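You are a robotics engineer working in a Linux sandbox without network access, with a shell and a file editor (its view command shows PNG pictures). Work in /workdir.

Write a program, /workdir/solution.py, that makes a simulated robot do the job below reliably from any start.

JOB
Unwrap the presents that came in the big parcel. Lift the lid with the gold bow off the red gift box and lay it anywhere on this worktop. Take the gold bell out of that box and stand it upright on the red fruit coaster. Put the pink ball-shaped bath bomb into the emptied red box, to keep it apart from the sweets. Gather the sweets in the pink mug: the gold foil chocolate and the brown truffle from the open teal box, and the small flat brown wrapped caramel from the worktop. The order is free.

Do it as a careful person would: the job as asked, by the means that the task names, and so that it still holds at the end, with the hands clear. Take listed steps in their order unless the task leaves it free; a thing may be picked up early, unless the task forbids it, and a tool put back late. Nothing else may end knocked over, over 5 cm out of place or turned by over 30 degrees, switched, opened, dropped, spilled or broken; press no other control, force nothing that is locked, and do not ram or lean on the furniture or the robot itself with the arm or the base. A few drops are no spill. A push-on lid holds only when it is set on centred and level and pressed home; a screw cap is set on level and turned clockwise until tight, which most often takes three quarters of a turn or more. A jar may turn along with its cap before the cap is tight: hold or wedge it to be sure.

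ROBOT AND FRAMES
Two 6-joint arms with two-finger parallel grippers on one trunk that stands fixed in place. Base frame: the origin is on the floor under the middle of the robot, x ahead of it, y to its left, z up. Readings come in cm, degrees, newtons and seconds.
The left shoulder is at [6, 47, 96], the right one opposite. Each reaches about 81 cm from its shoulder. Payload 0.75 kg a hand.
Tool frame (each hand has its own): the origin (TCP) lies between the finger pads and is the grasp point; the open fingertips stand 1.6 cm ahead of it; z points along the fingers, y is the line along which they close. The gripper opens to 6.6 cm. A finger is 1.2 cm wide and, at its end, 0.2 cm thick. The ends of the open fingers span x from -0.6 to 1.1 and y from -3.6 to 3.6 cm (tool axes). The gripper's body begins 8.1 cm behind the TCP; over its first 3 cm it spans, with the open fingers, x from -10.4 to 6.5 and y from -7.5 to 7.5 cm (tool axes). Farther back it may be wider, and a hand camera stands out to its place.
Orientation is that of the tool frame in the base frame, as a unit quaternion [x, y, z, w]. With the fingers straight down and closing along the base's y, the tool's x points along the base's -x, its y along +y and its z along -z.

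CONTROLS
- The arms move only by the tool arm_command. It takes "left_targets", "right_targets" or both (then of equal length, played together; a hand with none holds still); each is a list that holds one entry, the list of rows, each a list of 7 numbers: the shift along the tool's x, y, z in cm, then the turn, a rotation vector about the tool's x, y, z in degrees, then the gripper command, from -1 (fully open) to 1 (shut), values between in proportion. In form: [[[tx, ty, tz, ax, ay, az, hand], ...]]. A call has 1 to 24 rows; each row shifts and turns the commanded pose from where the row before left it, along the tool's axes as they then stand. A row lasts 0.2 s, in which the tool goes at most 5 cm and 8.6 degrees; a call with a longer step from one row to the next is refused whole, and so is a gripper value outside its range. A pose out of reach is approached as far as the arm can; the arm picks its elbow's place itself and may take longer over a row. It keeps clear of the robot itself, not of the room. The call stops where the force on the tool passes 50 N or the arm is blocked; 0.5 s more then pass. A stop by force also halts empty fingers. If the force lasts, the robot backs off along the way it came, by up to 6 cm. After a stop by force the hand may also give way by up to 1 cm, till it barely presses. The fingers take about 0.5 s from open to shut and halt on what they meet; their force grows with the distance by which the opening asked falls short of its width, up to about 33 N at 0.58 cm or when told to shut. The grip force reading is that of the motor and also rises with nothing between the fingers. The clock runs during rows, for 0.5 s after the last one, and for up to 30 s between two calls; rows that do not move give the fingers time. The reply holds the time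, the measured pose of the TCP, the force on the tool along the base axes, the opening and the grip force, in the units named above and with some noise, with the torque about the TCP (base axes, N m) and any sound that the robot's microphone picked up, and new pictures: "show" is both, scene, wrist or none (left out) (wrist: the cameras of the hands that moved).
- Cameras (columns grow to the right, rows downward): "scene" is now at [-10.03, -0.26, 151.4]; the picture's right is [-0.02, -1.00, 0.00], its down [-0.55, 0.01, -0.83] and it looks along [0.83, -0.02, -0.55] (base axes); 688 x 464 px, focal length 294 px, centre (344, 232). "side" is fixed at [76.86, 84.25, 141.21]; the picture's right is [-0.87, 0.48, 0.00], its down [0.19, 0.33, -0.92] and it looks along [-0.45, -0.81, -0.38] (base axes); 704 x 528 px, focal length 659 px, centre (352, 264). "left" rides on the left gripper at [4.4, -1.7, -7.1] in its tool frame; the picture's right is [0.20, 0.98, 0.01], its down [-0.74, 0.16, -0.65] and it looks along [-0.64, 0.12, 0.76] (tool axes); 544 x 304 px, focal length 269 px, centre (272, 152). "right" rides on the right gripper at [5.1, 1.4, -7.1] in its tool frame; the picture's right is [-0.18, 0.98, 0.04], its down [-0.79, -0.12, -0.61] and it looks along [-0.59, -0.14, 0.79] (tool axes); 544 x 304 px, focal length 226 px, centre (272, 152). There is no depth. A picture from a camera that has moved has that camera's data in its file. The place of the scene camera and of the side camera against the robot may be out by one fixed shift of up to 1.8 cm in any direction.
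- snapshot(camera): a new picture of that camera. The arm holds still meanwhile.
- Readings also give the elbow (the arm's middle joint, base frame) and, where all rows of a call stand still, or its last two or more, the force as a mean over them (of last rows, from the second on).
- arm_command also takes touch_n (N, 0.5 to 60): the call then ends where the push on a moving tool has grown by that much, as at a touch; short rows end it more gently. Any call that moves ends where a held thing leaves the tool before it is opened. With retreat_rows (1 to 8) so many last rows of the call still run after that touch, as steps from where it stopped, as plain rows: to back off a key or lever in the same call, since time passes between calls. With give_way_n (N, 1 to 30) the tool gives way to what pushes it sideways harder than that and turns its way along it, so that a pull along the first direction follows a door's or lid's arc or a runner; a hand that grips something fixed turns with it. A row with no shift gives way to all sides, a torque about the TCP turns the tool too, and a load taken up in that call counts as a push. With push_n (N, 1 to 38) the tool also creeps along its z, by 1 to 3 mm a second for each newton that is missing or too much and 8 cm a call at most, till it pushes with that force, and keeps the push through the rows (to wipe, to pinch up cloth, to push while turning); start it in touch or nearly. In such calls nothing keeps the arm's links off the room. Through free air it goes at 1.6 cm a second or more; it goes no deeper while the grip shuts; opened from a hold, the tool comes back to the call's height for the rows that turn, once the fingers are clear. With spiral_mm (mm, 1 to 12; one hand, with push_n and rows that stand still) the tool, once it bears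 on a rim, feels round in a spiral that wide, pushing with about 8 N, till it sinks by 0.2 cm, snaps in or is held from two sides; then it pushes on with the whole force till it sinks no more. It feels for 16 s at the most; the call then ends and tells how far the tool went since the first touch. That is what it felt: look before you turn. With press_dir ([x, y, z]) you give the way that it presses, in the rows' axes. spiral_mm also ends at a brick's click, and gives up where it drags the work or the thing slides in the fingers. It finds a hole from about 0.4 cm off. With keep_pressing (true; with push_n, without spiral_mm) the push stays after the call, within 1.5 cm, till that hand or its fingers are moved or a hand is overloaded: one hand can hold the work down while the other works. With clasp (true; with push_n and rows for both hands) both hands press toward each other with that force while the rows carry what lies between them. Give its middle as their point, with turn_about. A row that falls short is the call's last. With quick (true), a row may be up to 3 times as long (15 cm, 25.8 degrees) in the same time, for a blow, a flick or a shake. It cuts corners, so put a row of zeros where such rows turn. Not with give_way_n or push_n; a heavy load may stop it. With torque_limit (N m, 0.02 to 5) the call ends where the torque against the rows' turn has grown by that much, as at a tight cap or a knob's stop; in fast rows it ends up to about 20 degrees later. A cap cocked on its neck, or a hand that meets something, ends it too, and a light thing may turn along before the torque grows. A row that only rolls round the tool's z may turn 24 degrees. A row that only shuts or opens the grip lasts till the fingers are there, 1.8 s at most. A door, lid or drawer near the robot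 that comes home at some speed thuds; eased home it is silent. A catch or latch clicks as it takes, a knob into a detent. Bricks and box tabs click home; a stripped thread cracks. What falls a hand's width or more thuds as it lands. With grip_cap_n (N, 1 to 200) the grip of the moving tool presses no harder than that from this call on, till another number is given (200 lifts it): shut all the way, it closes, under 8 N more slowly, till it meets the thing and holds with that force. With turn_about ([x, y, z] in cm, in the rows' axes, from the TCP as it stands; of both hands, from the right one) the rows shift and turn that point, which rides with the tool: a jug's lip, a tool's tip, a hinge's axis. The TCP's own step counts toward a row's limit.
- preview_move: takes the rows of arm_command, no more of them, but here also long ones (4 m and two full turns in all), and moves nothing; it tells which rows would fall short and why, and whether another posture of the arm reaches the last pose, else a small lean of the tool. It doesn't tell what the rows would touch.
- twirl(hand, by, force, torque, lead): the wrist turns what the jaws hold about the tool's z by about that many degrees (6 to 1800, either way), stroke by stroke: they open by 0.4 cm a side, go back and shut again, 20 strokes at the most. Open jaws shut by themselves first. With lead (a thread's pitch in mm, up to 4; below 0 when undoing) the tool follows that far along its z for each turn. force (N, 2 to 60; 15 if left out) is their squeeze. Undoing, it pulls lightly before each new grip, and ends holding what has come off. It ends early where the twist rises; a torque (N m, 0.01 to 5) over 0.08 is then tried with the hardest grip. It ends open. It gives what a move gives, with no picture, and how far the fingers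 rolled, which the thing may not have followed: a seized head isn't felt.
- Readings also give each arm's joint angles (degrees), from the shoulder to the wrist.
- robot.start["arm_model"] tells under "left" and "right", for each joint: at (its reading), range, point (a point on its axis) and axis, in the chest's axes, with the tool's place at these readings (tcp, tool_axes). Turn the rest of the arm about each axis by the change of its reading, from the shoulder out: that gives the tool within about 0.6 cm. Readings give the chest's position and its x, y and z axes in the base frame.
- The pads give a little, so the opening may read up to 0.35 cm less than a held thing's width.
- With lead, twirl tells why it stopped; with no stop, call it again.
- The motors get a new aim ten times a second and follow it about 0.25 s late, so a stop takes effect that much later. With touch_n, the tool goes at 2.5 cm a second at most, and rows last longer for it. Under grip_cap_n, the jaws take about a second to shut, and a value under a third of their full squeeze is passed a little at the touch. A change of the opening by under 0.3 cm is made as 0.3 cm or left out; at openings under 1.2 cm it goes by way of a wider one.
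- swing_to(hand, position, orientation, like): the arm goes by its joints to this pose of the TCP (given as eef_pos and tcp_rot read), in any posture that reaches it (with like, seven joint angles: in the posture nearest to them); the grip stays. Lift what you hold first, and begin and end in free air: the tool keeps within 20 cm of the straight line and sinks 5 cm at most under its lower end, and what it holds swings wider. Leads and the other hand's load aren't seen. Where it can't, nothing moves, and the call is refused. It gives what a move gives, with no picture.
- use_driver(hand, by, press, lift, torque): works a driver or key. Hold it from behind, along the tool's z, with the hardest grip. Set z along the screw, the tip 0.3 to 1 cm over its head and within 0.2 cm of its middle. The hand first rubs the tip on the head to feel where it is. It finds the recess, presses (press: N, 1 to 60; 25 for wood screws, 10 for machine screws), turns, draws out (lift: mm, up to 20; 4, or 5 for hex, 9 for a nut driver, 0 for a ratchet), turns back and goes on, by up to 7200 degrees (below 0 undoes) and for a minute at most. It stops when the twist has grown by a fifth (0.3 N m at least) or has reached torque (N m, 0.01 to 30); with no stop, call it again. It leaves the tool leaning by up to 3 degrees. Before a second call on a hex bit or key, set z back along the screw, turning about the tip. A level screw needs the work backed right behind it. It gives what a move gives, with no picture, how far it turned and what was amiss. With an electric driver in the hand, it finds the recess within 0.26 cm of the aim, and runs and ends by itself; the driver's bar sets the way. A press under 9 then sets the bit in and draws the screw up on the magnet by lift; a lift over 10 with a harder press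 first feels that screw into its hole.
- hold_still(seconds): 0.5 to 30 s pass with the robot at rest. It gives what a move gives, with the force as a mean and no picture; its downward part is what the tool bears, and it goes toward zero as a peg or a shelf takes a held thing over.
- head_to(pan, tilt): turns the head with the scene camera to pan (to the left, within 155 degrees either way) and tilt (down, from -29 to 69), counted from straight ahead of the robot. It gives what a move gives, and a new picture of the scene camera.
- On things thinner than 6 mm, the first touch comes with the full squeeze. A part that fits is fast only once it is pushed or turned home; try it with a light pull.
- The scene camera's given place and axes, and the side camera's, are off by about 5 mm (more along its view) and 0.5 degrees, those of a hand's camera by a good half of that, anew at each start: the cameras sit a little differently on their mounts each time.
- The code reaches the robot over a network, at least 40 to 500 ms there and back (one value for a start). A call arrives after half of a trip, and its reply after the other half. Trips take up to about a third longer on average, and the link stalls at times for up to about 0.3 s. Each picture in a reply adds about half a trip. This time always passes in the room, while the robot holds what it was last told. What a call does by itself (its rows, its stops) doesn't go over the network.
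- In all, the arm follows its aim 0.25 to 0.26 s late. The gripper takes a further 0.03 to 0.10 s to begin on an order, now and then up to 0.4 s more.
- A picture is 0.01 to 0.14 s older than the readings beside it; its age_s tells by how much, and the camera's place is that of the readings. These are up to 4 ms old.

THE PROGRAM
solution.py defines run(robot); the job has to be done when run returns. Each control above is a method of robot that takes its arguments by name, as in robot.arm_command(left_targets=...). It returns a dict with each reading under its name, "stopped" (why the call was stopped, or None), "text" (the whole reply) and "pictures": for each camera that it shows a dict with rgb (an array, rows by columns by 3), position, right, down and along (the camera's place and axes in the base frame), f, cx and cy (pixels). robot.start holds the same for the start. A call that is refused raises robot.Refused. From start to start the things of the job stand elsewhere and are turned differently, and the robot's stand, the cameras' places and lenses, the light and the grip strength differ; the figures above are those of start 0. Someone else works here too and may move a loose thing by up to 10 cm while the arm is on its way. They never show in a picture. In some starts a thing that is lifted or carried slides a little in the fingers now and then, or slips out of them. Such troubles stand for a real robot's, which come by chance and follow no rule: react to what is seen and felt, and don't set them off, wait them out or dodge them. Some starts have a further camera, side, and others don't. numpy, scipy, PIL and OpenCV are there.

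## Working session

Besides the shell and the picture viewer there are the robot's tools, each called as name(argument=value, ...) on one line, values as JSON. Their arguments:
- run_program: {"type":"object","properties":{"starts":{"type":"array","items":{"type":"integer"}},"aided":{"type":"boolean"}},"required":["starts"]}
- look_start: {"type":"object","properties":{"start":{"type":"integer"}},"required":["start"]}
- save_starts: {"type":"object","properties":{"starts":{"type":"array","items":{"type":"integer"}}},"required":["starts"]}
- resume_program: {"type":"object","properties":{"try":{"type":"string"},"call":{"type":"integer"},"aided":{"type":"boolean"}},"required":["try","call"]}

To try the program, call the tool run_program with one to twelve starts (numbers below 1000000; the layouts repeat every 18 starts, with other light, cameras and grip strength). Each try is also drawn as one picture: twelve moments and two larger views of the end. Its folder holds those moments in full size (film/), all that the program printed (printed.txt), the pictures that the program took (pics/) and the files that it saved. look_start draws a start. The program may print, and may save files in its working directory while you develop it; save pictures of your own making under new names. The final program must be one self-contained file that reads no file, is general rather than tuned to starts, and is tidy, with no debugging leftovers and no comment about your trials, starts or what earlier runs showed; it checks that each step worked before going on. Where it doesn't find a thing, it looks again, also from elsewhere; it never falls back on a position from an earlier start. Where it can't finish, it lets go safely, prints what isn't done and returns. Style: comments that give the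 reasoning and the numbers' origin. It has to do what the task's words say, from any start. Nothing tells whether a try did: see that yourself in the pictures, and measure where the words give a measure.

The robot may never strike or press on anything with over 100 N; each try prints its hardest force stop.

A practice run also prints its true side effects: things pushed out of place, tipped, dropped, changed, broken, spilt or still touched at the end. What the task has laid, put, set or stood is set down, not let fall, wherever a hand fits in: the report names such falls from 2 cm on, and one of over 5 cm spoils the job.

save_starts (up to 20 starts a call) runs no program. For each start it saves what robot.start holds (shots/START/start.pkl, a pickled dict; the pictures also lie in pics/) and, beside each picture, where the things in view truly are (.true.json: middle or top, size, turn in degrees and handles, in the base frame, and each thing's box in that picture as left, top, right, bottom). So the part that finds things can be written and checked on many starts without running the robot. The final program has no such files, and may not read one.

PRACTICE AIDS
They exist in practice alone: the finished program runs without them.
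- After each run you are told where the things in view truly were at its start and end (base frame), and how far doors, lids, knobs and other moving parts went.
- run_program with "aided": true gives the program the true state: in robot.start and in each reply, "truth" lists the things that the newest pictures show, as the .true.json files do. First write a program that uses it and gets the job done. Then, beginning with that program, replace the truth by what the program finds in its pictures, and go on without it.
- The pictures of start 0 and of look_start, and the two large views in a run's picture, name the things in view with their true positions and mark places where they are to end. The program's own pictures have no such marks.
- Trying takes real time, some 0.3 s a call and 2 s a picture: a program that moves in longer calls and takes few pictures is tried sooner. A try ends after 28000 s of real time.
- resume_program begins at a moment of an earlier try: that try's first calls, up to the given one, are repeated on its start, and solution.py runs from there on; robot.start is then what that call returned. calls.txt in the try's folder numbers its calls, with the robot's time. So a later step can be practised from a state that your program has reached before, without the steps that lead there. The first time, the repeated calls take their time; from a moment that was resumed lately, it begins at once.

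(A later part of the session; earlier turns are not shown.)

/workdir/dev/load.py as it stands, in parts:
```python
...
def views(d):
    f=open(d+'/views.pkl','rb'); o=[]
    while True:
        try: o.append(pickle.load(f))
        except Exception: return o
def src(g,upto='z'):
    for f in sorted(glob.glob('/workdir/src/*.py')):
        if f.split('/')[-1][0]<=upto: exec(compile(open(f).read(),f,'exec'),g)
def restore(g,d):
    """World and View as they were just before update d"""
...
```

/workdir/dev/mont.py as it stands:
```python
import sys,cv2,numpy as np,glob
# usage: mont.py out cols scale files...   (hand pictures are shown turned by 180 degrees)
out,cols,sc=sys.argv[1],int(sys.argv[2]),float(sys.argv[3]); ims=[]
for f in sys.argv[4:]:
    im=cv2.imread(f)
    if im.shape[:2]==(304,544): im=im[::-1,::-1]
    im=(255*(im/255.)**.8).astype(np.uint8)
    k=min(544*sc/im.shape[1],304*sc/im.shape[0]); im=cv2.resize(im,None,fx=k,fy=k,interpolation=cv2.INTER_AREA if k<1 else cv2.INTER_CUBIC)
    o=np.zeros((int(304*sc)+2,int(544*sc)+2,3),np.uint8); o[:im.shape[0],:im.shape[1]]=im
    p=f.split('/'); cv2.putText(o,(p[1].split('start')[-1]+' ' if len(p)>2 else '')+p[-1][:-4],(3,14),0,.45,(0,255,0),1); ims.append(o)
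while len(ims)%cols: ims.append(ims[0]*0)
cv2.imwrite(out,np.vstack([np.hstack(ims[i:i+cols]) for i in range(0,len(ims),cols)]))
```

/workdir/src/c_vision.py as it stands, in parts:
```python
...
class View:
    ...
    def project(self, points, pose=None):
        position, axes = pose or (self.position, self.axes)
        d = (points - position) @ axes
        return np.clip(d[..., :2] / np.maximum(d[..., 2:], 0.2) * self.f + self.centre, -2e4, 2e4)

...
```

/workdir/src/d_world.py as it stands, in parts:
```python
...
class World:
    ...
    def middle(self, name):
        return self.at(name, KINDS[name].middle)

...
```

run_program(starts=[1,4,8,9,12,13,14,15,16,17], aided=true)

```text
start 1: the program ran to its end; ended at 628 s after 304 calls; force stops 0; side effects: none; picture: runs/018_start1/film.png
truly, at the start (base frame, cm): box lid middle [43.7, -0.3, 101.1], turned -103.0 degrees; fruit coaster middle [64.0, 25.5, 91.7], turned 22.0 degrees; wrapped caramel middle [36.2, 27.3, 92.4], turned 84.0 degrees; mug middle [39.0, 38.2, 96.2], turned -173.0 degrees; foil chocolate middle [39.4, 19.5, 92.8], turned -100.0 degrees; chocolate truffle middle [39.0, 15.5, 93.0], turned -100.0 degrees; bath bomb middle [44.2, -31.6, 94.4], turned 177.0 degrees; gift box middle [43.7, -0.4, 96.3], turned -103.0 degrees; tumbler middle [44.1, -60.0, 96.4], turned 135.0 degrees; gift box middle [39.2, 17.5, 94.6], turned -100.0 degrees; wooden star middle [49.6, -71.1, 92.3], turned -83.0 degrees; front packing tape middle [58.5, -19.0, 100.0], turned -83.0 degrees
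truly, at the end (base frame, cm): box lid middle [43.6, -18.7, 93.6], turned -96.0 degrees; bell ornament middle [64.0, 25.7, 96.0], turned -80.0 degrees; fruit coaster middle [64.0, 25.5, 91.7], turned 22.0 degrees; wrapped caramel middle [40.4, 38.3, 95.5], turned 2.0 degrees; mug middle [38.9, 38.2, 96.2], turned -173.0 degrees; chocolate truffle middle [42.5, 38.3, 93.3], turned 118.0 degrees; bath bomb middle [43.5, -0.3, 94.9], turned -176.0 degrees; gift box middle [43.6, -0.3, 96.3], turned -103.0 degrees; tumbler middle [44.1, -60.0, 96.4], turned 135.0 degrees; mug middle [55.8, 44.8, 96.4], turned -103.0 degrees; gift box middle [39.2, 17.5, 94.6], turned -100.0 degrees; wooden star middle [49.6, -71.1, 92.3], turned -83.0 degrees; front packing tape middle [58.5, -19.0, 100.0], turned -83.0 degrees
truly, parts that move: top kitchen chest drawer slides from 0 (shut) to 585 (open) mm: 0 at the start, 0 to 0 on the way, 0 at the end; second kitchen chest drawer slides from 0 (shut) to 585 (open) mm: 0 at the start, 0 to 0 on the way, 0 at the end
bell: the bell is no longer where it was

start 4: the program ran to its end; ended at 739 s after 445 calls; force stops 0; side effects: none; picture: runs/018_start4/film.png
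truly, at the start (base frame, cm): 
truly, at the end (base frame, cm): 
truly, parts that move: top kitchen chest drawer slides from 0 (shut) to 585 (open) mm: 0 at the start, 0 to 0 on the way, 0 at the end
caramel: stopped in row 11 (left hand): the held thing left the tool; the commanded pose is now the measured one
bath bomb: the bath bomb was held up above its place
bath bomb: the bath bomb was held up above its place
bath bomb: the bath bomb was held up above its place
bath bomb: the bath bomb was held up above its place
bath bomb: the bath bomb was held up above its place
bath bomb: the bath bomb was held up above its place

start 8: the program ran to its end; ended at 564 s after 320 calls; force stops 0; side effects: none; picture: runs/018_start8/film.png
truly, at the start (base frame, cm): box lid middle [48.1, 13.1, 100.0], turned -89.0 degrees; fruit coaster middle [67.1, 35.2, 90.6], turned -5.0 degrees; wrapped caramel middle [33.4, 42.3, 91.4], turned 168.0 degrees; mug middle [43.1, 51.3, 95.2], turned 92.0 degrees; foil chocolate middle [42.7, 32.1, 91.7], turned -74.0 degrees; chocolate truffle middle [44.0, 28.3, 91.9], turned -74.0 degrees; bath bomb middle [47.3, -23.5, 93.5], turned -9.0 degrees; gift box middle [48.1, 13.0, 95.3], turned -89.0 degrees; tumbler middle [51.4, -46.6, 95.0], turned -94.0 degrees; gift box middle [43.4, 30.2, 93.5], turned -74.0 degrees; wooden star middle [51.2, -57.0, 91.2], turned -84.0 degrees
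truly, at the end (base frame, cm): box lid middle [46.6, -8.4, 92.5], turned -77.0 degrees; bell ornament middle [66.8, 35.3, 94.9], turned -9.0 degrees; fruit coaster middle [67.1, 35.2, 90.6], turned -5.0 degrees; wrapped caramel middle [43.2, 49.3, 94.6], turned 63.0 degrees; mug middle [43.1, 51.3, 95.2], turned 92.0 degrees; chocolate truffle middle [42.1, 48.1, 92.2], turned 100.0 degrees; bath bomb middle [48.1, 13.5, 93.8], turned -85.0 degrees; gift box middle [48.1, 13.0, 95.3], turned -89.0 degrees; tumbler middle [51.4, -46.6, 95.0], turned -94.0 degrees; gift box middle [43.4, 30.2, 93.5], turned -74.0 degrees; wooden star middle [51.2, -57.0, 91.2], turned -84.0 degrees; mug middle [58.9, 58.9, 95.3], turned -104.0 degrees
truly, parts that move: top kitchen chest drawer slides from 0 (shut) to 585 (open) mm: 0 at the start, 0 to 0 on the way, 0 at the end; second kitchen chest drawer slides from 0 (shut) to 585 (open) mm: 0 at the start, 0 to 0 on the way, 0 at the end

start 9: the program ran to its end; ended at 720 s after 407 calls; force stops 0; side effects: none; picture: runs/018_start9/film.png
truly, at the start (base frame, cm): box lid middle [41.4, 8.3, 99.9], turned -80.0 degrees; fruit coaster middle [61.4, 18.8, 90.5], turned -126.0 degrees; wrapped caramel middle [34.6, 55.9, 91.2], turned 178.0 degrees; mug middle [54.1, 33.2, 95.0], turned 2.0 degrees; foil chocolate middle [38.9, 29.5, 91.6], turned -77.0 degrees; chocolate truffle middle [40.0, 25.6, 91.8], turned -77.0 degrees; bath bomb middle [29.0, -30.4, 93.3], turned 84.0 degrees; gift box middle [41.4, 8.3, 95.1], turned -80.0 degrees; gift box middle [39.4, 27.5, 93.4], turned -77.0 degrees; wooden star middle [35.0, -62.4, 91.1], turned -91.0 degrees; big parcel middle [66.2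, -42.2, 98.8], turned -91.0 degrees; teaspoon middle [35.2, -77.2, 90.7], turned -90.0 degrees; marker pen middle [57.8, 7.8, 91.2], turned -101.0 degrees; front packing tape middle [51.7, -12.0, 98.8], turned -91.0 degrees
truly, at the end (base frame, cm): box lid middle [40.5, 44.3, 92.4], turned -75.0 degrees; bell ornament middle [61.7, 18.7, 94.8], turned -106.0 degrees; fruit coaster middle [61.4, 18.8, 90.5], turned -126.0 degrees; wrapped caramel middle [34.6, 55.9, 91.2], turned 178.0 degrees; mug middle [54.1, 33.2, 95.0], turned 2.0 degrees; bath bomb middle [36.6, 9.9, 93.5], turned 108.0 degrees; gift box middle [40.2, 8.2, 95.1], turned -80.0 degrees; soap cap middle [31.2, 79.2, 111.6], turned -81.0 degrees; wooden star middle [35.0, -62.4, 91.1], turned -91.0 degrees; gift box middle [39.4, 27.6, 93.4], turned -77.0 degrees; mug middle [57.6, 51.6, 95.2], turned -111.0 degrees; dish soap bottle middle [31.2, 79.2, 100.9], turned -81.0 degrees; big parcel middle [66.2, -42.2, 98.8], turned -91.0 degrees
truly, parts that move: top kitchen chest drawer slides from 0 (shut) to 585 (open) mm: 0 at the start, 0 to 0 on the way, 0 at the end; second kitchen chest drawer slides from 0 (shut) to 585 (open) mm: 0 at the start, 0 to 0 on the way, 0 at the end; filter tap handle turns from 0 (shut) to 90 (open) degrees: -0 at the start, -0 to -0 on the way, -0 at the end; disposer switch turns from -25 (shut) to 25 (open) degrees: -25 at the start, -25 to -25 on the way, -25 at the end
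foil chocolate: stopped in row 11 (left hand): the held thing left the tool; the commanded pose is now the measured one
caramel: no hand can reach the caramel and carry it on
caramel: no hand can reach the caramel and carry it on
caramel: no hand can reach the caramel and carry it on
caramel: no hand can reach the caramel and carry it on
caramel: no hand can reach the caramel and carry it on
caramel: no hand can reach the caramel and carry it on
caramel: no hand can reach the caramel and carry it on
bath bomb: the bath bomb was held up above its place
bath bomb: the bath bomb was held up above its place
bath bomb: the bath bomb was held up above its place
bath bomb: the bath bomb was held up above its place
caramel: no hand can reach the caramel and carry it on
caramel: no hand can reach the caramel and carry it on
caramel: no hand can reach the caramel and carry it on
caramel: no hand can reach the caramel and carry it on
caramel: no hand can reach the caramel and carry it on
caramel: no hand can reach the caramel and carry it on
caramel: no hand can reach the caramel and carry it on
Not done: bringing the caramel to the mug.

start 12: the program ran to its end; ended at 1786 s after 1042 calls; force stops 0; side effects: present mug tipped; present mug was pushed out of place; picture: runs/018_start12/film.png
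truly, at the start (base frame, cm): box lid middle [49.9, 18.2, 101.1], turned -86.0 degrees; fruit coaster middle [63.6, 29.2, 91.7], turned -81.0 degrees; wrapped caramel middle [56.8, 56.7, 92.5], turned -137.0 degrees; mug middle [63.5, 40.5, 96.3], turned -26.0 degrees; foil chocolate middle [48.8, 38.1, 92.8], turned -97.0 degrees; chocolate truffle middle [48.7, 34.1, 93.0], turned -97.0 degrees; bath bomb middle [35.5, -23.5, 94.4], turned -92.0 degrees; gift box middle [49.9, 18.2, 96.4], turned -86.0 degrees; wooden star middle [41.3, -51.8, 92.3], turned -94.0 degrees; gift box middle [48.8, 36.1, 94.6], turned -97.0 degrees; teaspoon middle [40.1, -66.4, 91.9], turned -93.0 degrees; box lid middle [38.9, -83.7, 93.6], turned -94.0 degrees
truly, at the end (base frame, cm): box lid middle [49.9, 18.2, 101.1], turned -86.0 degrees; fruit coaster middle [63.6, 29.2, 91.7], turned -81.0 degrees; wrapped caramel middle [56.9, 57.0, 92.5], turned -132.0 degrees; mug middle [59.1, 48.4, 96.7], turned 31.0 degrees; foil chocolate middle [51.4, 36.5, 92.8], turned -96.0 degrees; bath bomb middle [35.5, -23.5, 94.4], turned -92.0 degrees; gift box middle [49.9, 18.2, 96.4], turned -86.0 degrees; wooden star middle [41.3, -51.8, 92.3], turned -94.0 degrees; gift box middle [48.7, 36.1, 94.6], turned -97.0 degrees; teaspoon middle [40.1, -66.4, 91.9], turned -93.0 degrees; bag of sugar middle [44.4, 71.3, 98.2], turned -124.0 degrees
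truly, parts that move: top kitchen chest drawer slides from 0 (shut) to 585 (open) mm: 0 at the start, 0 to 0 on the way, 0 at the end; second kitchen chest drawer slides from 0 (shut) to 585 (open) mm: 0 at the start, 0 to 0 on the way, 0 at the end; kitchen scale tare button slides from 0 (shut) to 2 (open) mm: -0 at the start, -0 to -0 on the way, -0 at the end; filter tap handle turns from 0 (shut) to 90 (open) degrees: -0 at the start, -0 to -0 on the way, -0 at the end; disposer switch turns from -25 (shut) to 25 (open) degrees: -25 at the start, -25 to -25 on the way, -25 at the end
colate: the foil chocolate is no longer where it was
foil chocolate: the fingers missed the foil chocolate
foil chocolate: the foil chocolate is no longer where it was
foil chocolate: the foil chocolate is no longer where it was
foil chocolate: the foil chocolate is no longer where it was
foil chocolate: the foil chocolate is no longer where it was
foil chocolate: the foil chocolate is no longer where it was
caramel: no hand can reach the caramel and carry it on
caramel: the fingers were held up short of the caramel
caramel: the caramel is no longer where it was
caramel: the caramel is no longer where it was
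caramel: no hand can reach the caramel and carry it on
caramel: the caramel is no longer where it was
caramel: the caramel is no longer where it was
lid: the fingers missed the lid
lid: the fingers missed the lid
lid: the fingers missed the lid
lid: the fingers missed the lid
lid: the fingers missed the lid
lid: the fingers missed the lid
lid: the fingers missed the lid
truffle: the truffle is no longer where it was
truffle: the truffle is no longer where it was
truffle: the truffle is no longer where it was
truffle: the truffle is no longer where it was
truffle: the truffle is no longer where it was
truffle: the fingers missed the truffle
truffle: the truffle is no longer where it was
foil chocolate: the foil chocolate is no longer where it was
foil chocolate: the fingers missed the foil chocolate
foil chocolate: the foil chocolate is no longer where it was
foil chocolate: the foil chocolate is no longer where it was
foil chocolate: the foil chocolate is no longer where it was
foil chocolate: the foil chocolate is no longer where it was
foil chocolate: the foil chocolate is no longer where it was
caramel: the caramel slipped out
caramel: the fingers missed the caramel
caramel: the fingers missed the caramel
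caramel: the fingers missed the caramel
caramel: the fingers missed the caramel
caramel: the fingers missed the caramel
caramel: the fingers missed the caramel
lid: the fingers missed the lid
lid: the fingers missed the lid
lid: the fingers missed the lid
lid: the fingers missed the lid
lid: the fingers missed the lid
lid: the fingers missed the lid
lid: the fingers missed the lid
Not done: bringing the truffle to the mug.
Not done: bringing the foil chocolate to the mug.
Not done: bringing the caramel to the mug.
Not done: bringing the lid to the worktop.
Not done: bringing the bell to the coaster.
Not done: bringing the bath bomb to the red box.

start 13: the program ran to its end; ended at 525 s after 330 calls; force stops 0; side effects: none; picture: runs/018_start13/film.png
truly, at the start (base frame, cm): 
truly, at the end (base frame, cm): 
truly, parts that move: top kitchen chest drawer slides from 0 (shut) to 585 (open) mm: 0 at the start, 0 to 0 on the way, 0 at the end; second kitchen chest drawer slides from 0 (shut) to 585 (open) mm: 0 at the start, 0 to 0 on the way, 0 at the end
caramel: the caramel is no longer where it was

start 14: the program ran to its end; ended at 723 s after 410 calls; force stops 0; side effects: none; picture: runs/018_start14/film.png
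truly, at the start (base frame, cm): box lid middle [40.9, 9.3, 99.6], turned -91.0 degrees; fruit coaster middle [56.7, 17.2, 90.2], turned 74.0 degrees; wrapped caramel middle [33.4, 44.4, 91.0], turned 61.0 degrees; mug middle [52.7, 29.8, 94.8], turned -48.0 degrees; foil chocolate middle [39.7, 29.8, 91.3], turned -103.0 degrees; chocolate truffle middle [39.1, 25.9, 91.5], turned -103.0 degrees; bath bomb middle [42.2, -25.1, 92.9], turned -39.0 degrees; gift box middle [40.9, 9.3, 94.9], turned -91.0 degrees; wooden star middle [38.7, -60.5, 90.8], turned -76.0 degrees; gift box middle [39.4, 27.9, 93.1], turned -103.0 degrees; lid middle [47.3, 54.3, 113.1], turned 50.0 degrees; big parcel middle [64.5, -42.8, 98.5], turned -92.0 degrees; teaspoon middle [32.6, -76.9, 90.4], turned -92.0 degrees; juice carton middle [47.3, 54.3, 101.7], turned 50.0 degrees; marker pen middle [57.4, 7.4, 90.9], turned -103.0 degrees; front packing tape middle [50.8, -12.2, 98.5], turned -92.0 degrees
truly, at the end (base frame, cm): box lid middle [35.5, 43.3, 92.1], turned -93.0 degrees; bell ornament middle [56.7, 17.3, 94.5], turned -79.0 degrees; fruit coaster middle [56.7, 17.2, 90.2], turned 74.0 degrees; wrapped caramel middle [51.1, 31.2, 94.1], turned -28.0 degrees; mug middle [52.7, 29.8, 94.8], turned -48.0 degrees; chocolate truffle middle [53.3, 30.9, 91.8], turned 141.0 degrees; bath bomb middle [40.2, 5.0, 93.4], turned -22.0 degrees; gift box middle [40.5, 6.2, 94.9], turned -95.0 degrees; lid middle [47.3, 54.3, 113.1], turned 50.0 degrees; juice carton middle [47.3, 54.3, 101.7], turned 50.0 degrees; tumbler middle [32.8, 66.2, 94.7], turned 90.0 degrees; wooden star middle [38.7, -60.5, 90.8], turned -76.0 degrees; gift box middle [39.5, 27.9, 93.1], turned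 -102.0 degrees; mug middle [58.4, 51.2, 94.9], turned -112.0 degrees; big parcel middle [64.5, -42.8, 98.5], turned -92.0 degrees
truly, parts that move: top kitchen chest drawer slides from 0 (shut) to 585 (open) mm: 0 at the start, 0 to 0 on the way, 0 at the end; second kitchen chest drawer slides from 0 (shut) to 585 (open) mm: 0 at the start, 0 to 0 on the way, 0 at the end
bath bomb: the bath bomb was held up above its place
bath bomb: the bath bomb was held up above its place
bath bomb: the bath bomb was held up above its place
bath bomb: the bath bomb was held up above its place
bath bomb: the bath bomb was held up above its place
bath bomb: the bath bomb was held up above its place
bath bomb: the bath bomb was held up above its place

start 15: the program ran to its end; ended at 486 s after 310 calls; force stops 0; side effects: none; picture: runs/018_start15/film.png
truly, at the start (base frame, cm): box lid middle [52.3, 4.9, 100.5], turned -85.0 degrees; fruit coaster middle [64.7, 18.8, 91.0], turned -99.0 degrees; wrapped caramel middle [50.4, 39.2, 91.8], turned 91.0 degrees; mug middle [69.2, 32.4, 95.6], turned -77.0 degrees; foil chocolate middle [52.4, 25.3, 92.1], turned -95.0 degrees; chocolate truffle middle [52.3, 21.3, 92.4], turned -95.0 degrees; bath bomb middle [45.4, -36.3, 93.6], turned -137.0 degrees; gift box middle [52.3, 4.9, 95.7], turned -85.0 degrees; wooden star middle [43.1, -65.1, 91.6], turned -94.0 degrees; gift box middle [52.4, 23.3, 94.0], turned -95.0 degrees
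truly, at the end (base frame, cm): box lid middle [49.0, 39.1, 93.0], turned -89.0 degrees; bell ornament middle [64.7, 18.8, 95.4], turned -96.0 degrees; fruit coaster middle [64.7, 18.8, 91.0], turned -99.0 degrees; wrapped caramel middle [68.6, 34.0, 94.9], turned -15.0 degrees; mug middle [69.2, 32.4, 95.6], turned -77.0 degrees; chocolate truffle middle [67.7, 35.5, 92.7], turned 2.0 degrees; bath bomb middle [53.7, 4.7, 94.1], turned -4.0 degrees; gift box middle [52.4, 4.8, 95.7], turned -85.0 degrees; plastic cup middle [58.8, 52.5, 99.2], turned 65.0 degrees; wooden star middle [43.1, -65.1, 91.6], turned -94.0 degrees; gift box middle [52.4, 23.3, 94.0], turned -95.0 degrees
truly, parts that move: top kitchen chest drawer slides from 0 (shut) to 585 (open) mm: 0 at the start, 0 to 0 on the way, 0 at the end; second kitchen chest drawer slides from 0 (shut) to 585 (open) mm: 0 at the start, 0 to 0 on the way, 0 at the end

start 16: the program ran to its end; ended at 539 s after 342 calls; force stops 0; side effects: none; picture: runs/018_start16/film.png
truly, at the start (base frame, cm): box lid middle [38.8, 3.6, 101.1], turned -105.0 degrees; fruit coaster middle [52.9, 16.0, 91.7], turned -71.0 degrees; wrapped caramel middle [36.9, 44.9, 92.4], turned 140.0 degrees; mug middle [54.7, 30.5, 96.2], turned -112.0 degrees; foil chocolate middle [37.8, 22.7, 92.8], turned -98.0 degrees; chocolate truffle middle [37.5, 18.8, 93.0], turned -98.0 degrees; bath bomb middle [45.2, -28.7, 94.1], turned -118.0 degrees; gift box middle [38.8, 3.6, 96.3], turned -105.0 degrees; gift box middle [37.6, 20.7, 94.6], turned -98.0 degrees; wooden star middle [35.5, -67.7, 92.3], turned -90.0 degrees; big parcel middle [65.7, -47.0, 100.0], turned -90.0 degrees; front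 packing tape middle [50.8, -17.0, 100.0], turned -90.0 degrees; marker pen middle [56.7, 2.8, 92.4], turned -100.0 degrees
truly, at the end (base frame, cm): box lid middle [36.1, -14.2, 93.6], turned -104.0 degrees; bell ornament middle [52.8, 16.1, 96.0], turned -100.0 degrees; fruit coaster middle [52.9, 16.0, 91.7], turned -71.0 degrees; wrapped caramel middle [55.0, 32.2, 95.5], turned -26.0 degrees; mug middle [54.7, 30.5, 96.2], turned -112.0 degrees; chocolate truffle middle [57.0, 31.4, 93.3], turned 44.0 degrees; bath bomb middle [37.5, 2.8, 94.5], turned 34.0 degrees; gift box middle [37.5, 1.1, 96.3], turned -101.0 degrees; mug middle [55.9, 46.6, 96.4], turned -110.0 degrees; wooden star middle [35.5, -67.7, 92.3], turned -90.0 degrees; gift box middle [37.6, 20.7, 94.6], turned -98.0 degrees; big parcel middle [65.7, -47.0, 100.0], turned -90.0 degrees; front packing tape middle [50.8, -17.0, 100.0], turned -90.0 degrees
truly, parts that move: top kitchen chest drawer slides from 0 (shut) to 585 (open) mm: 0 at the start, 0 to 0 on the way, 0 at the end; second kitchen chest drawer slides from 0 (shut) to 585 (open) mm: 0 at the start, 0 to 0 on the way, 0 at the end
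bath bomb: the bath bomb was held up above its place
bath bomb: the bath bomb was held up above its place
bath bomb: the bath bomb was held up above its place
bath bomb: the bath bomb was held up above its place

start 17: the program ran to its end; ended at 1112 s after 548 calls; force stops 0; side effects: none; picture: runs/018_start17/film.png
truly, at the start (base frame, cm): box lid middle [43.6, 8.4, 100.9], turned -102.0 degrees; fruit coaster middle [66.2, 24.5, 91.5], turned 61.0 degrees; wrapped caramel middle [40.6, 35.1, 92.3], turned -84.0 degrees; mug middle [54.6, 36.9, 96.1], turned -63.0 degrees; foil chocolate middle [40.6, 27.2, 92.6], turned -97.0 degrees; chocolate truffle middle [40.4, 23.2, 92.8], turned -97.0 degrees; bath bomb middle [32.6, -25.5, 94.2], turned 135.0 degrees; gift box middle [43.5, 8.4, 96.2], turned -102.0 degrees; lid middle [47.9, -53.3, 103.3], turned -175.0 degrees; cocoa tin middle [47.9, -53.3, 97.6], turned -175.0 degrees; gift box middle [40.5, 25.2, 94.4], turned -97.0 degrees; wooden star middle [41.0, -62.9, 92.2], turned -88.0 degrees; marker pen middle [59.7, 8.3, 92.2], turned -98.0 degrees; teaspoon middle [41.2, -77.6, 91.7], turned -88.0 degrees; big parcel middle [70.5, -41.2, 99.8], turned -88.0 degrees
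truly, at the end (base frame, cm): box lid middle [37.0, 48.2, 93.4], turned -90.0 degrees; bell ornament middle [66.1, 24.7, 95.8], turned -101.0 degrees; fruit coaster middle [66.2, 24.5, 91.5], turned 61.0 degrees; wrapped caramel middle [40.6, 35.1, 92.3], turned -84.0 degrees; mug middle [54.5, 36.9, 96.1], turned -63.0 degrees; chocolate truffle middle [53.3, 37.0, 93.1], turned 113.0 degrees; bath bomb middle [41.7, 10.4, 94.6], turned 165.0 degrees; gift box middle [42.3, 7.8, 96.2], turned -100.0 degrees; lid middle [47.9, -53.3, 103.3], turned -175.0 degrees; cocoa tin middle [47.9, -53.3, 97.6], turned -175.0 degrees; wooden star middle [41.0, -62.9, 92.2], turned -88.0 degrees; gift box middle [40.5, 25.2, 94.4], turned -97.0 degrees; mug middle [57.4, 52.1, 96.2], turned -108.0 degrees; big parcel middle [70.5, -41.2, 99.8], turned -88.0 degrees
truly, parts that move: top kitchen chest drawer slides from 0 (shut) to 585 (open) mm: 0 at the start, 0 to 0 on the way, 0 at the end; second kitchen chest drawer slides from 0 (shut) to 585 (open) mm: 0 at the start, 0 to 0 on the way, 0 at the end; disposer switch turns from -25 (shut) to 25 (open) degrees: -25 at the start, -25 to -25 on the way, -25 at the end; filter tap handle turns from 0 (shut) to 90 (open) degrees: -0 at the start, -0 to -0 on the way, -0 at the end; kitchen scale tare button slides from 0 (shut) to 2 (open) mm: -0 at the start, -0 to -0 on the way, -0 at the end
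caramel: the caramel is no longer where it was
caramel: the fingers missed the caramel
caramel: no hand can reach the caramel and carry it on
caramel: no hand can reach the caramel and carry it on
caramel: no hand can reach the caramel and carry it on
caramel: no hand can reach the caramel and carry it on
caramel: no hand can reach the caramel and carry it on
bath bomb: the bath bomb was held up above its place
bath bomb: the bath bomb was held up above its place
bath bomb: the bath bomb was held up above its place
bath bomb: the bath bomb was held up above its place
caramel: no hand can reach the caramel and carry it on
caramel: no hand can reach the caramel and carry it on
caramel: no hand can reach the caramel and carry it on
caramel: no hand can reach the caramel and carry it on
caramel: no hand can reach the caramel and carry it on
caramel: no hand can reach the caramel and carry it on
caramel: no hand can reach the caramel and carry it on
Not done: bringing the caramel to the mug.
```

```bash
cd /workdir; for s in 1 4 8 9 13 14 15 16 17; do echo == $s; sed -n '/ERRAND bath/,$p' runs/018_start$s/out.txt | grep -E "PLAN|shut [0-9]|size" | head -7 | cut -c1-150; done; sed -n '/PLAN into_red/,$p' runs/018_start16/out.txt | head -14 | cut -c1-170
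```

```text
== 1
258 PLAN bomb_grips right [-88.7   0.8  30.9] cost 0.13 p [ 43.6 -32.6  94.9] q [ 28  -3 121 -24  36 133] 
258   size [6.47 5.65]
274   shut 6.08 9.60
276 PLAN into_red_box right [-100.9  -26.6   -0.5   -0.3    0.4    0.4] cost 14.18 p [43.2 -1.  95.5] q [ 46  34  64  17  61 142] red box:0.1
== 4
310 PLAN bomb_grips right [141.5  -8.7 -31. ] cost 1.68 p [ 47.2 -31.3  95.2] q [  16    2  115   18   33 -135] clutter:1.5
310   size [6.47 5.86]
325   shut 6.20 10.00
327 PLAN into_red_box right [63.2 35.   4.1 -1.  -1.9  0.4] cost 26.84 p [41.5  7.  96.3] q [ 54  39  56  11  51 -12] red box:-0.2
339   shut 6.19 10.00
342 PLAN into_red_box right [48.2 33.5  5.5 -2.   0.2  0.4] cost 26.23 p [40.7  8.3 96.3] q [58 41 52 -1 53 12] red box:-0.2
353   shut 6.15 9.80
== 8
236 PLAN bomb_grips right [ 95.5  -0.3 -28.4] cost 0.10 p [ 47.2 -23.1  93.9] q [ 36  12 103 -21  42 -46] 
236   size [6.42 5.99]
251   shut 6.06 11.90
253 PLAN onto_worktop right [36.1  9.6 44.4] cost 3.87 p [35.6  9.7 93.9] q [ 65  43  53  -9  57 -73] 
273 PLAN bomb_grips left [166.  -22.1 -33.3] cost 0.81 p [37.7 14.8 93.7] q [-61  25  87  39  79 128] red box:1.7
273   size [6.52 6.04]
289   shut 6.21 10.90
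== 9
271 PLAN bomb_grips right [-58.3   0.1  -6.1] cost 0.11 p [ 29.1 -30.7  93.9] q [ 35  -5 120   0  71  93] 
271   size [6.01 5.94]
286   shut 5.62 11.40
288 PLAN into_red_box right [41.  35.   7.4 -1.9 -0.5  0.8] cost 26.52 p [39.6  7.9 95.2] q [60 38 61 -7 46 25] red box:-0.2
300   shut 5.59 10.50
303 PLAN into_red_box right [32.1 33.7  5.  -1.8 -0.6  0.5] cost 26.86 p [39.6  7.7 94.8] q [ 62  40  56 -16  52  38] red box:-0.2
313   shut 5.59 10.50
== 13
244 PLAN bomb_grips right [ 13.    0.  -27.6] cost 9.22 p [ 40.3 -26.5  94.7] q [ 43  19  90 -24  85  35] 
244   size [6.71 5.17]
259   shut 6.10 11.90
261 PLAN onto_worktop right [ 40.    6.7 137.4] cost 4.85 p [39.5  6.7 94.7] q [ 58  41  54   2  58 -93] 
285 PLAN bomb_grips left [-139.1   -0.2   28.4] cost 9.22 p [40.4  7.5 94.8] q [-49  18  93   0  41  90] red box:1.2
285   size [6.78 5.23]
300   shut 6.10 12.00
== 14
229 PLAN bomb_grips right [148.7  -6.3 -29.7] cost 5.53 p [ 42.1 -25.4  93.2] q [  26    1  119   19   32 -135] 
229   size [6.79 5.49]
245   shut 6.27 11.00
247 PLAN into_red_box right [88.9 35.   4.3 -0.5 -1.9  0.5] cost 22.99 p [41.   7.1 94.4] q [ 50  47  46  27  63 -45] red box:-0.1
259   shut 6.27 11.90
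262 PLAN into_red_box right [67.3 27.1  3.  -1.2 -1.9  0. ] cost 27.03 p [40.3  7.4 93.9] q [ 55  45  47   9  62 -14] red box:-0.2
272   shut 6.27 11.40
== 15
230 PLAN bomb_grips right [101.4  -0.2 -15.9] cost 0.10 p [ 44.8 -36.   94.1] q [ 17   3 111  -2  50 -84] 
230   size [6.19 5.27]
245   shut 5.85 11.40
247 PLAN onto_worktop right [40.9 -1.5 60.1] cost 7.09 p [40.4 -1.5 94.1] q [  51   35   62    5   68 -112] red box:1.6
269 PLAN bomb_grips left [ 10.    8.9 -21.1] cost 0.30 p [41.7 -1.5 94.2] q [-53  37  60  -1  60 -64] 
269   size [6.29 5.22]
286   shut 5.79 12.00
== 16
236 PLAN bomb_grips right [170.6 -27.9  -7.9] cost 1.22 p [ 44.4 -28.7  94.3] q [  31    2  116  -20   38 -124] 
236   size [6.06 5.03]
252   shut 5.78 13.00
254 PLAN into_red_box right [-158.9  -25.     5.5   -1.4   -0.1    0.4] cost 22.58 p [36.5  3.3 95.1] q [  66   39   55  -22   72 -132] red box:-0.1
266   shut 5.76 12.60
269 PLAN into_red_box right [-156.3  -20.8    0.9    1.4   -0.7    0.1] cost 20.75 p [38.7  3.  94.9] q [  61   41   51  -14   72 -140] red box:-0.1
280   shut 5.78 13.00
== 17
325 PLAN bomb_grips right [ 38.7  -0.4 -27.5] cost 0.11 p [ 32.4 -24.7  95. ] q [ 55   6 109 -27  76  26] 
325   size [6.41 5.84]
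340   shut 6.08 11.30
342 PLAN into_red_box right [78.4 33.   7.  -1.1 -2.   0.3] cost 22.12 p [42.1  6.8 95.9] q [ 50  46  43  23  65 -31] red box:-0.1
353   shut 6.08 11.60
356 PLAN into_red_box right [34.3 35.   4.9 -2.   0.7  0.6] cost 27.27 p [41.3  9.3 96.3] q [ 61  45  45 -14  56  33] red box:-0.2
367   shut 6.08 11.30
254 PLAN into_red_box right [-158.9  -25.     5.5   -1.4   -0.1    0.4] cost 22.58 p [36.5  3.3 95.1] q [  66   39   55  -22   72 -132] red box:-0.1
254   route True room 1.50 3.58 h 4 9 14 19 24 26 26 26 26 24 20 15 14 14
258 view85 s red : RED 0 LID0 TEAL0 MUG0 red [-0.2  -0.07 -0.08]
265   approach False (1,0,-1)(-1,0,-2)(0,1,2)(-2,0,-8)(0,2,-2)(-3,0,-12)(-3,0,-12) off [0.31 0.02 4.43]
265 PRINT bath bomb: the bath bomb was held up above its place
266   shut 5.76 12.60
267 view86 shut
269 view87 s all: RED 4 LID0 TEAL0 MUG0 
269 PLAN into_red_box right [-156.3  -20.8    0.9    1.4   -0.7    0.1] cost 20.75 p [38.7  3.  94.9] q [  61   41   51  -14   72 -140] red box:-0.1
269   route True room 10.38 1.82 h 12
272 view88 s red : RED 0 LID0 TEAL0 MUG0 BELL0 red [-0.16 -0.11 -0.09]
279   approach False (-2,2,3)(-1,0,0)(3,0,2)(0,0,-1)(-1,0,-5)(-2,-2,-16)(-1,-1,-16) off [0.14 0.11 3.62]
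279 PRINT bath bomb: the bath bomb was held up above its place
280   shut 5.78 13.00
```

```bash
cd /workdir && for s in 1 4 8 9 13 14 15 16 17; do echo == $s; sed -n '/PLAN into_red/,$p' runs/018_start$s/out.txt | grep -E "PLAN|approach|touch" | sed 's/PLAN into_red_box//; s/ p \[.*\] q/ q/' | head -5 | cut -c5-130; done
cat > /tmp/c.py <<'E'
import sys; sys.path.insert(0,'/workdir/dev')
from load import *
src(globals()); ims=[]; C={}
for a in sys.argv[3:]:
    r,n=a.split(':')
    if r not in C: C[r]={d['n']:d for d in views('/workdir/runs/'+r)}
    W,v=restore(globals(),C[r][int(n)]); w=int(sys.argv[2])
    im=np.ascontiguousarray((255*(v.rgb[...,::-1]/255.)**.55).astype(np.uint8))
    c=v.project(W.middle(sys.argv[1]))-[0,w/6]
    ims.append(cv2.resize(cv2.getRectSubPix(im,(w,w),tuple(map(float,c))),(300,300),interpolation=cv2.INTER_CUBIC))
cv2.imwrite('/tmp/m2.png',np.hstack(ims))
E
F=""; for s in 4 9 14 16 17; do n=$(sed -n '/approach False/,$p' runs/018_start$s/out.txt | sed -n '/bath bomb: the bath/,$p' | grep -m1 -o 'view[0-9]* shut' | tr -dc 0-9); F="$F runs/018_start$s/v$n.jpg"; done; python dev/mont.py /tmp/m.png 3 0.8 $F
```

```text
== 1
 right [-100.9  -26.6   -0.5   -0.3    0.4    0.4] cost 14.18 q [ 46  34  64  17  61 142] red box:0.1
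  approach True (0,0,1)(0,1,3)(0,0,1)(-1,-1,-4)(0,1,2)(2,-1,1)(0,0,-2) off [-0.05 -0.02  1.34]
  touch_down True (0,1,-1)(-1,1,-1)(-1,2,3)(0,1,0)(0,1,-1)(-1,0,-4) off [ 0.13 -0.01 -0.04]
== 4
 right [63.2 35.   4.1 -1.  -1.9  0.4] cost 26.84 q [ 54  39  56  11  51 -12] red box:-0.2
  approach False (0,-1,-3)(1,0,3)(0,-1,4)(-1,1,-5)(0,0,-6)(0,-3,-17)(0,-3,-16) off [0.   0.34 3.63]
 right [48.2 33.5  5.5 -2.   0.2  0.4] cost 26.23 q [58 41 52 -1 53 12] red box:-0.2
  approach False (0,-1,-3)(1,1,3)(0,0,-1)(0,-1,-2)(1,-2,-4)(0,-1,-15)(0,-1,-14) off [0.03 0.12 3.4 ]
 right [48.2 34.2  5.  -2.   0.2  0.5] cost 26.57 q [58 40 55 -2 51 12] red box:-0.2
== 8
 left [-178.4   -4.3   -0.8    0.1    0.1    1.2] cost 10.22 q [-40  37  54   3  86 138] red box:0.3
  approach True (0,0,0)(-1,0,-2)(2,-1,6)(0,1,-1)(0,-1,0)(-1,0,-3)(0,0,0) off [-0.01 -0.05  1.09]
  touch_down True (0,0,3)(0,0,2)(-1,0,-1)(-1,0,0)(-1,1,-3)(-1,1,-3)(-1,1,-3)(-1,1,-4) off [ 0.09 -0.08 -0.96]
== 9
 right [41.  35.   7.4 -1.9 -0.5  0.8] cost 26.52 q [60 38 61 -7 46 25] red box:-0.2
  approach False (-1,-1,0)(2,1,0)(0,0,2)(0,1,3)(0,0,-3)(-1,-2,-11)(-1,-2,-11) off [0.08 0.25 3.13]
 right [32.1 33.7  5.  -1.8 -0.6  0.5] cost 26.86 q [ 62  40  56 -16  52  38] red box:-0.2
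  approach False (0,-1,-6)(1,-1,1)(1,1,-1)(-2,-1,-4)(-2,0,-11)(-1,0,-11) off [0.09 0.02 3.1 ]
 right [32.1 33.7  5.  -1.8 -0.6  0.5] cost 27.18 q [ 62  40  56 -16  52  38] red box:-0.2
== 13
 left [47.9  3.3 -7.8  0.6 -0.5  0.5] cost 13.03 q [-37  41  47   3  84 -85] red box:0.1
  approach True (0,0,-2)(0,0,3)(-1,1,-2)(1,-1,3)(0,-1,-3)(-2,1,-1)(0,-1,-3) off [0.   0.08 1.42]
  touch_down True (-1,0,0)(-1,0,2)(1,-1,3)(-1,1,2)(-1,0,1)(0,0,-2)(-1,0,-5) off [ 0.05 -0.   -0.18]
== 14
 right [88.9 35.   4.3 -0.5 -1.9  0.5] cost 22.99 q [ 50  47  46  27  63 -45] red box:-0.1
  approach False (1,1,3)(-1,-1,-2)(0,2,4)(0,-1,-3)(1,0,-2)(-2,-2,-13)(-3,-1,-12) off [0.28 0.16 3.25]
 right [67.3 27.1  3.  -1.2 -1.9  0. ] cost 27.03 q [ 55  45  47   9  62 -14] red box:-0.2
  approach False (1,0,-1)(-2,-1,-4)(0,2,7)(-2,0,-3)(-1,0,-8)(-1,0,-7) off [0.06 0.02 3.92]
 right [37.9 35.   8.6 -1.7 -0.1  0.4] cost 27.89 q [61 40 59 -9 46 30] red box:-0.2
== 15
 left [ 97.5 -24.4  -7.4   1.    0.5   1.2] cost 18.44 q [ -37   44   46  -13   68 -131] red box:0.0 teal box:1.7
  approach True (0,-1,0)(0,1,3)(0,1,4)(-1,1,-3)(0,2,-4)(2,-1,5)(0,-1,0) off [-0.02  0.07  1.14]
  touch_down True (-1,-1,0)(-1,0,4)(-2,1,0)(-2,0,-1)(-2,0,-4) off [ 0.17  0.   -0.01]
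== 16
 right [-158.9  -25.     5.5   -1.4   -0.1    0.4] cost 22.58 q [  66   39   55  -22   72 -132] red box:-0.1
  approach False (1,0,-1)(-1,0,-2)(0,1,2)(-2,0,-8)(0,2,-2)(-3,0,-12)(-3,0,-12) off [0.31 0.02 4.43]
 right [-156.3  -20.8    0.9    1.4   -0.7    0.1] cost 20.75 q [  61   41   51  -14   72 -140] red box:-0.1
  approach False (-2,2,3)(-1,0,0)(3,0,2)(0,0,-1)(-1,0,-5)(-2,-2,-16)(-1,-1,-16) off [0.14 0.11 3.62]
 right [-152.1  -29.8   -6.2    1.7   -0.4    1.2] cost 22.83 q [  60   31   70  -14   52 -140] red box:-0.1
== 17
 right [78.4 33.   7.  -1.1 -2.   0.3] cost 22.12 q [ 50  46  43  23  65 -31] red box:-0.1
  approach False (-1,0,-4)(1,2,5)(0,0,-1)(1,-1,0)(1,-1,-5)(-2,-1,-15)(-1,-1,-14) off [0.1  0.08 3.42]
 right [34.3 35.   4.9 -2.   0.7  0.6] cost 27.27 q [ 61  45  45 -14  56  33] red box:-0.2
  approach False (1,1,9)(-1,-2,-4)(-1,1,-1)(1,2,4)(0,0,-5)(-3,0,-15)(-4,-1,-14) off [0.37 0.11 3.43]
 right [34.3 35.   1.2 -2.   0.6  0.5] cost 27.62 q [ 63  46  43 -17  59  34] red box:-0.2
```

View /tmp/m.png

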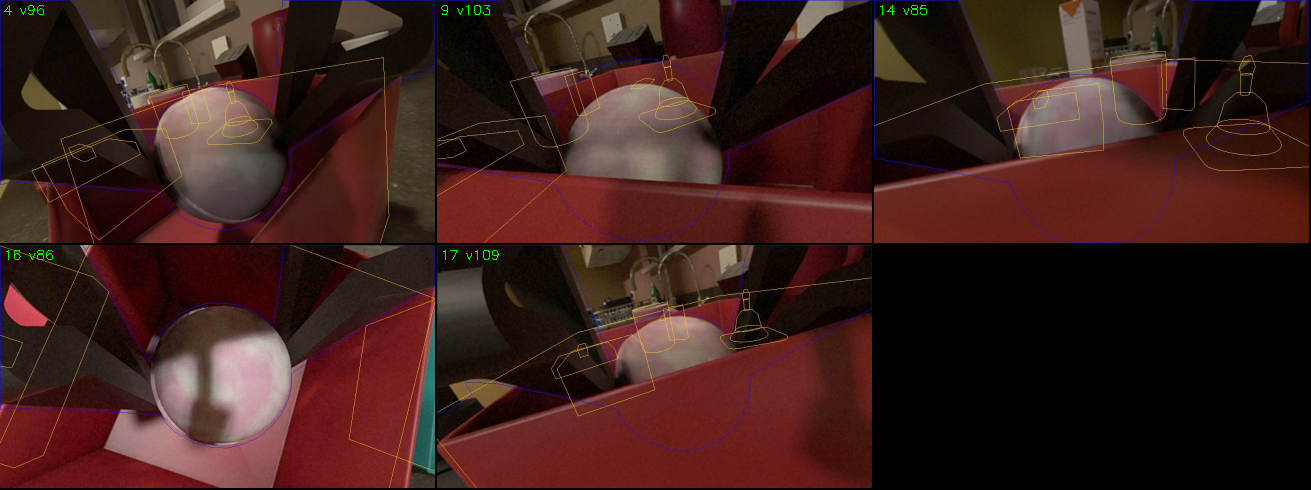

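```bash
cd /workdir && head -42 runs/018_start12/out.txt | cut -c1-190; tail -1 runs/018_start12/out.txt
```

```text
 23 cand gift [53.15 18.14  0.    0.  ] [48.73 22.99  0.    3.38]
 23 cand teal box [46.96 37.    0.    0.  ] [51.52 36.63  0.   -7.5 ]
 23 cand mug [61.29 41.35  0.    0.  ] [58.41 43.    0.    0.  ]
 23 cand bath bomb [ 36.62 -22.76   0.     0.  ]
 23 cand coaster [59.19 32.    0.   15.52]
 23 cand caramel [87.76 59.    0.   20.74] [85.   63.61  0.   37.95] [54.39 79.17  0.   56.93] [74.   61.    0.   20.74]
 25 view21 l teal: gift- TEAL24,0 MUG-,0 coas999 teal[-1.64  0.26  0.45]
 27 view22 l foil/teal: gift- TEAL999,0 MUG0 COAS10 FOIL6 foil[-1.63  0.55  0.58] teal[-0.83  1.18  0.57]
 27 ERRAND truffle
 28 view23 s all: GIFT999,0 TEAL7 BATH0 
 30 view24 l mug: MUG2 coas999 CARA3 mug[-2.93  0.63  0.35]
 32 view25 l truf/teal: TEAL0 MUG-,0 COAS1 TRUF1 FOIL3 truf[-1.26  0.18  0.4 ] teal[-0.57  0.89  0.39]
 32 PLAN sweet_grips left [84.9 -5.7  5.8] cost 6.91 p [47.6 34.8 94.3] q [-13  20  85  -7  80 -97] teal box:0.3 mug:2.0
 34 view26 l truf/teal: TEAL999,0 coas- FOIL0 teal[-1.47 -0.59  0.39]
 34 PRINT truffle: the truffle is no longer where it was
 36 view27 s all: GIFT0 TEAL10 MUG2 BATH0 
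 38 view28 l mug: MUG3 COAS0 cara- mug[-1.81 -0.08  0.47]
 40 view29 l truf/teal: TEAL1 mug-,- COAS0 TRUF0 FOIL8,1 truf[-1.47  0.18  0.49] teal[-1.01  0.14  0.51]
 40 PLAN sweet_grips left [-93.    4.2  -4.6] cost 6.37 p [47.3 33.9 94.5] q [-15  19  86  -5  78  79] teal box:0.3
 42 view30 l truf/teal: gift- TEAL2 coas- TRUF0 foil0 truf[-1.5   0.34  0.45] teal[-0.83  0.25  0.47]
 46   approach True (0,0,-3)(0,-1,-1) off [0.4  0.36 4.55]
 47 view31 l truf/teal: gift- teal- coas- 
 49   approach True (1,0,1)(1,0,0) off [0.08 0.16 1.97]
 50 view32 l truf/teal: gift- teal- foil- 
 53   approach True (0,0,1)(0,0,0)(0,0,0) off [-0.05 -0.05 -0.02]
 55   shut 0.00 18.90
 56 view33 shut
 57 PRINT truffle: the fingers missed the truffle
 59 view34 s all: GIFT0 TEAL0 mug- BATH0 
 62 view35 l mug: MUG1 COAS0 mug[-1.89 -0.19  0.46]
 64 view36 l truf/teal: TEAL1 MUG0 COAS0 TRUF1 FOIL2 truf[-1.46  0.06  0.52] teal[-0.86  0.15  0.55]
 64 PLAN sweet_grips left [85.2 -5.7  5.5] cost 6.86 p [47.4 34.7 94.5] q [-14  20  86  -7  79 -98] teal box:0.3 mug:1.6
 66 view37 l truf/teal: TEAL13 coas- FOIL0,0 teal[-1.23 -0.17  0.59]
 70   approach True (0,0,0)(0,-1,-2) off [0.49 0.46 4.64]
 71 view38 l truf/teal: TEAL1 TRUF2 FOIL0 truf[-1.37 -0.31  0.52] teal[-1.68 -0.35  0.57]
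 73   approach True (1,-1,0)(1,1,0) off [0.14 0.05 2.02]
 74 view39 l truf/teal: TEAL0 TRUF0 truf[-1.42 -0.29  0.53] teal[-1.81 -0.48  0.58]
 77   approach True (-1,0,-1)(0,-1,0)(0,0,0) off [-0.03 -0.04 -0.  ]
 79   shut 0.00 6.20
 80 view40 shut
 81 PRINT truffle: the fingers missed the truffle
 83 view41 s all: GIFT0 TEAL5 BATH0 
1042 END clock 1786.20 cpu 126.53 [-2.34  2.23  0.1   2.97  2.31  2.02 -1.14  0.3  -2.8   2.13  0.35  0.11  0.19 -0.47  0.36  0.03] [ 0.65 -1.55 -0.17 -0.78  2.01  3.66 -0.25 -0.06 -0.36  0.19  0.07  0.17  0.08  0.03  0.05  0.02]
```

```bash
cd /workdir && python dev/mont.py /tmp/m.png 3 0.75 runs/018_start12/v{01,05,06,07,08,09,10,21,22}.jpg
```

```text
(no output)
```

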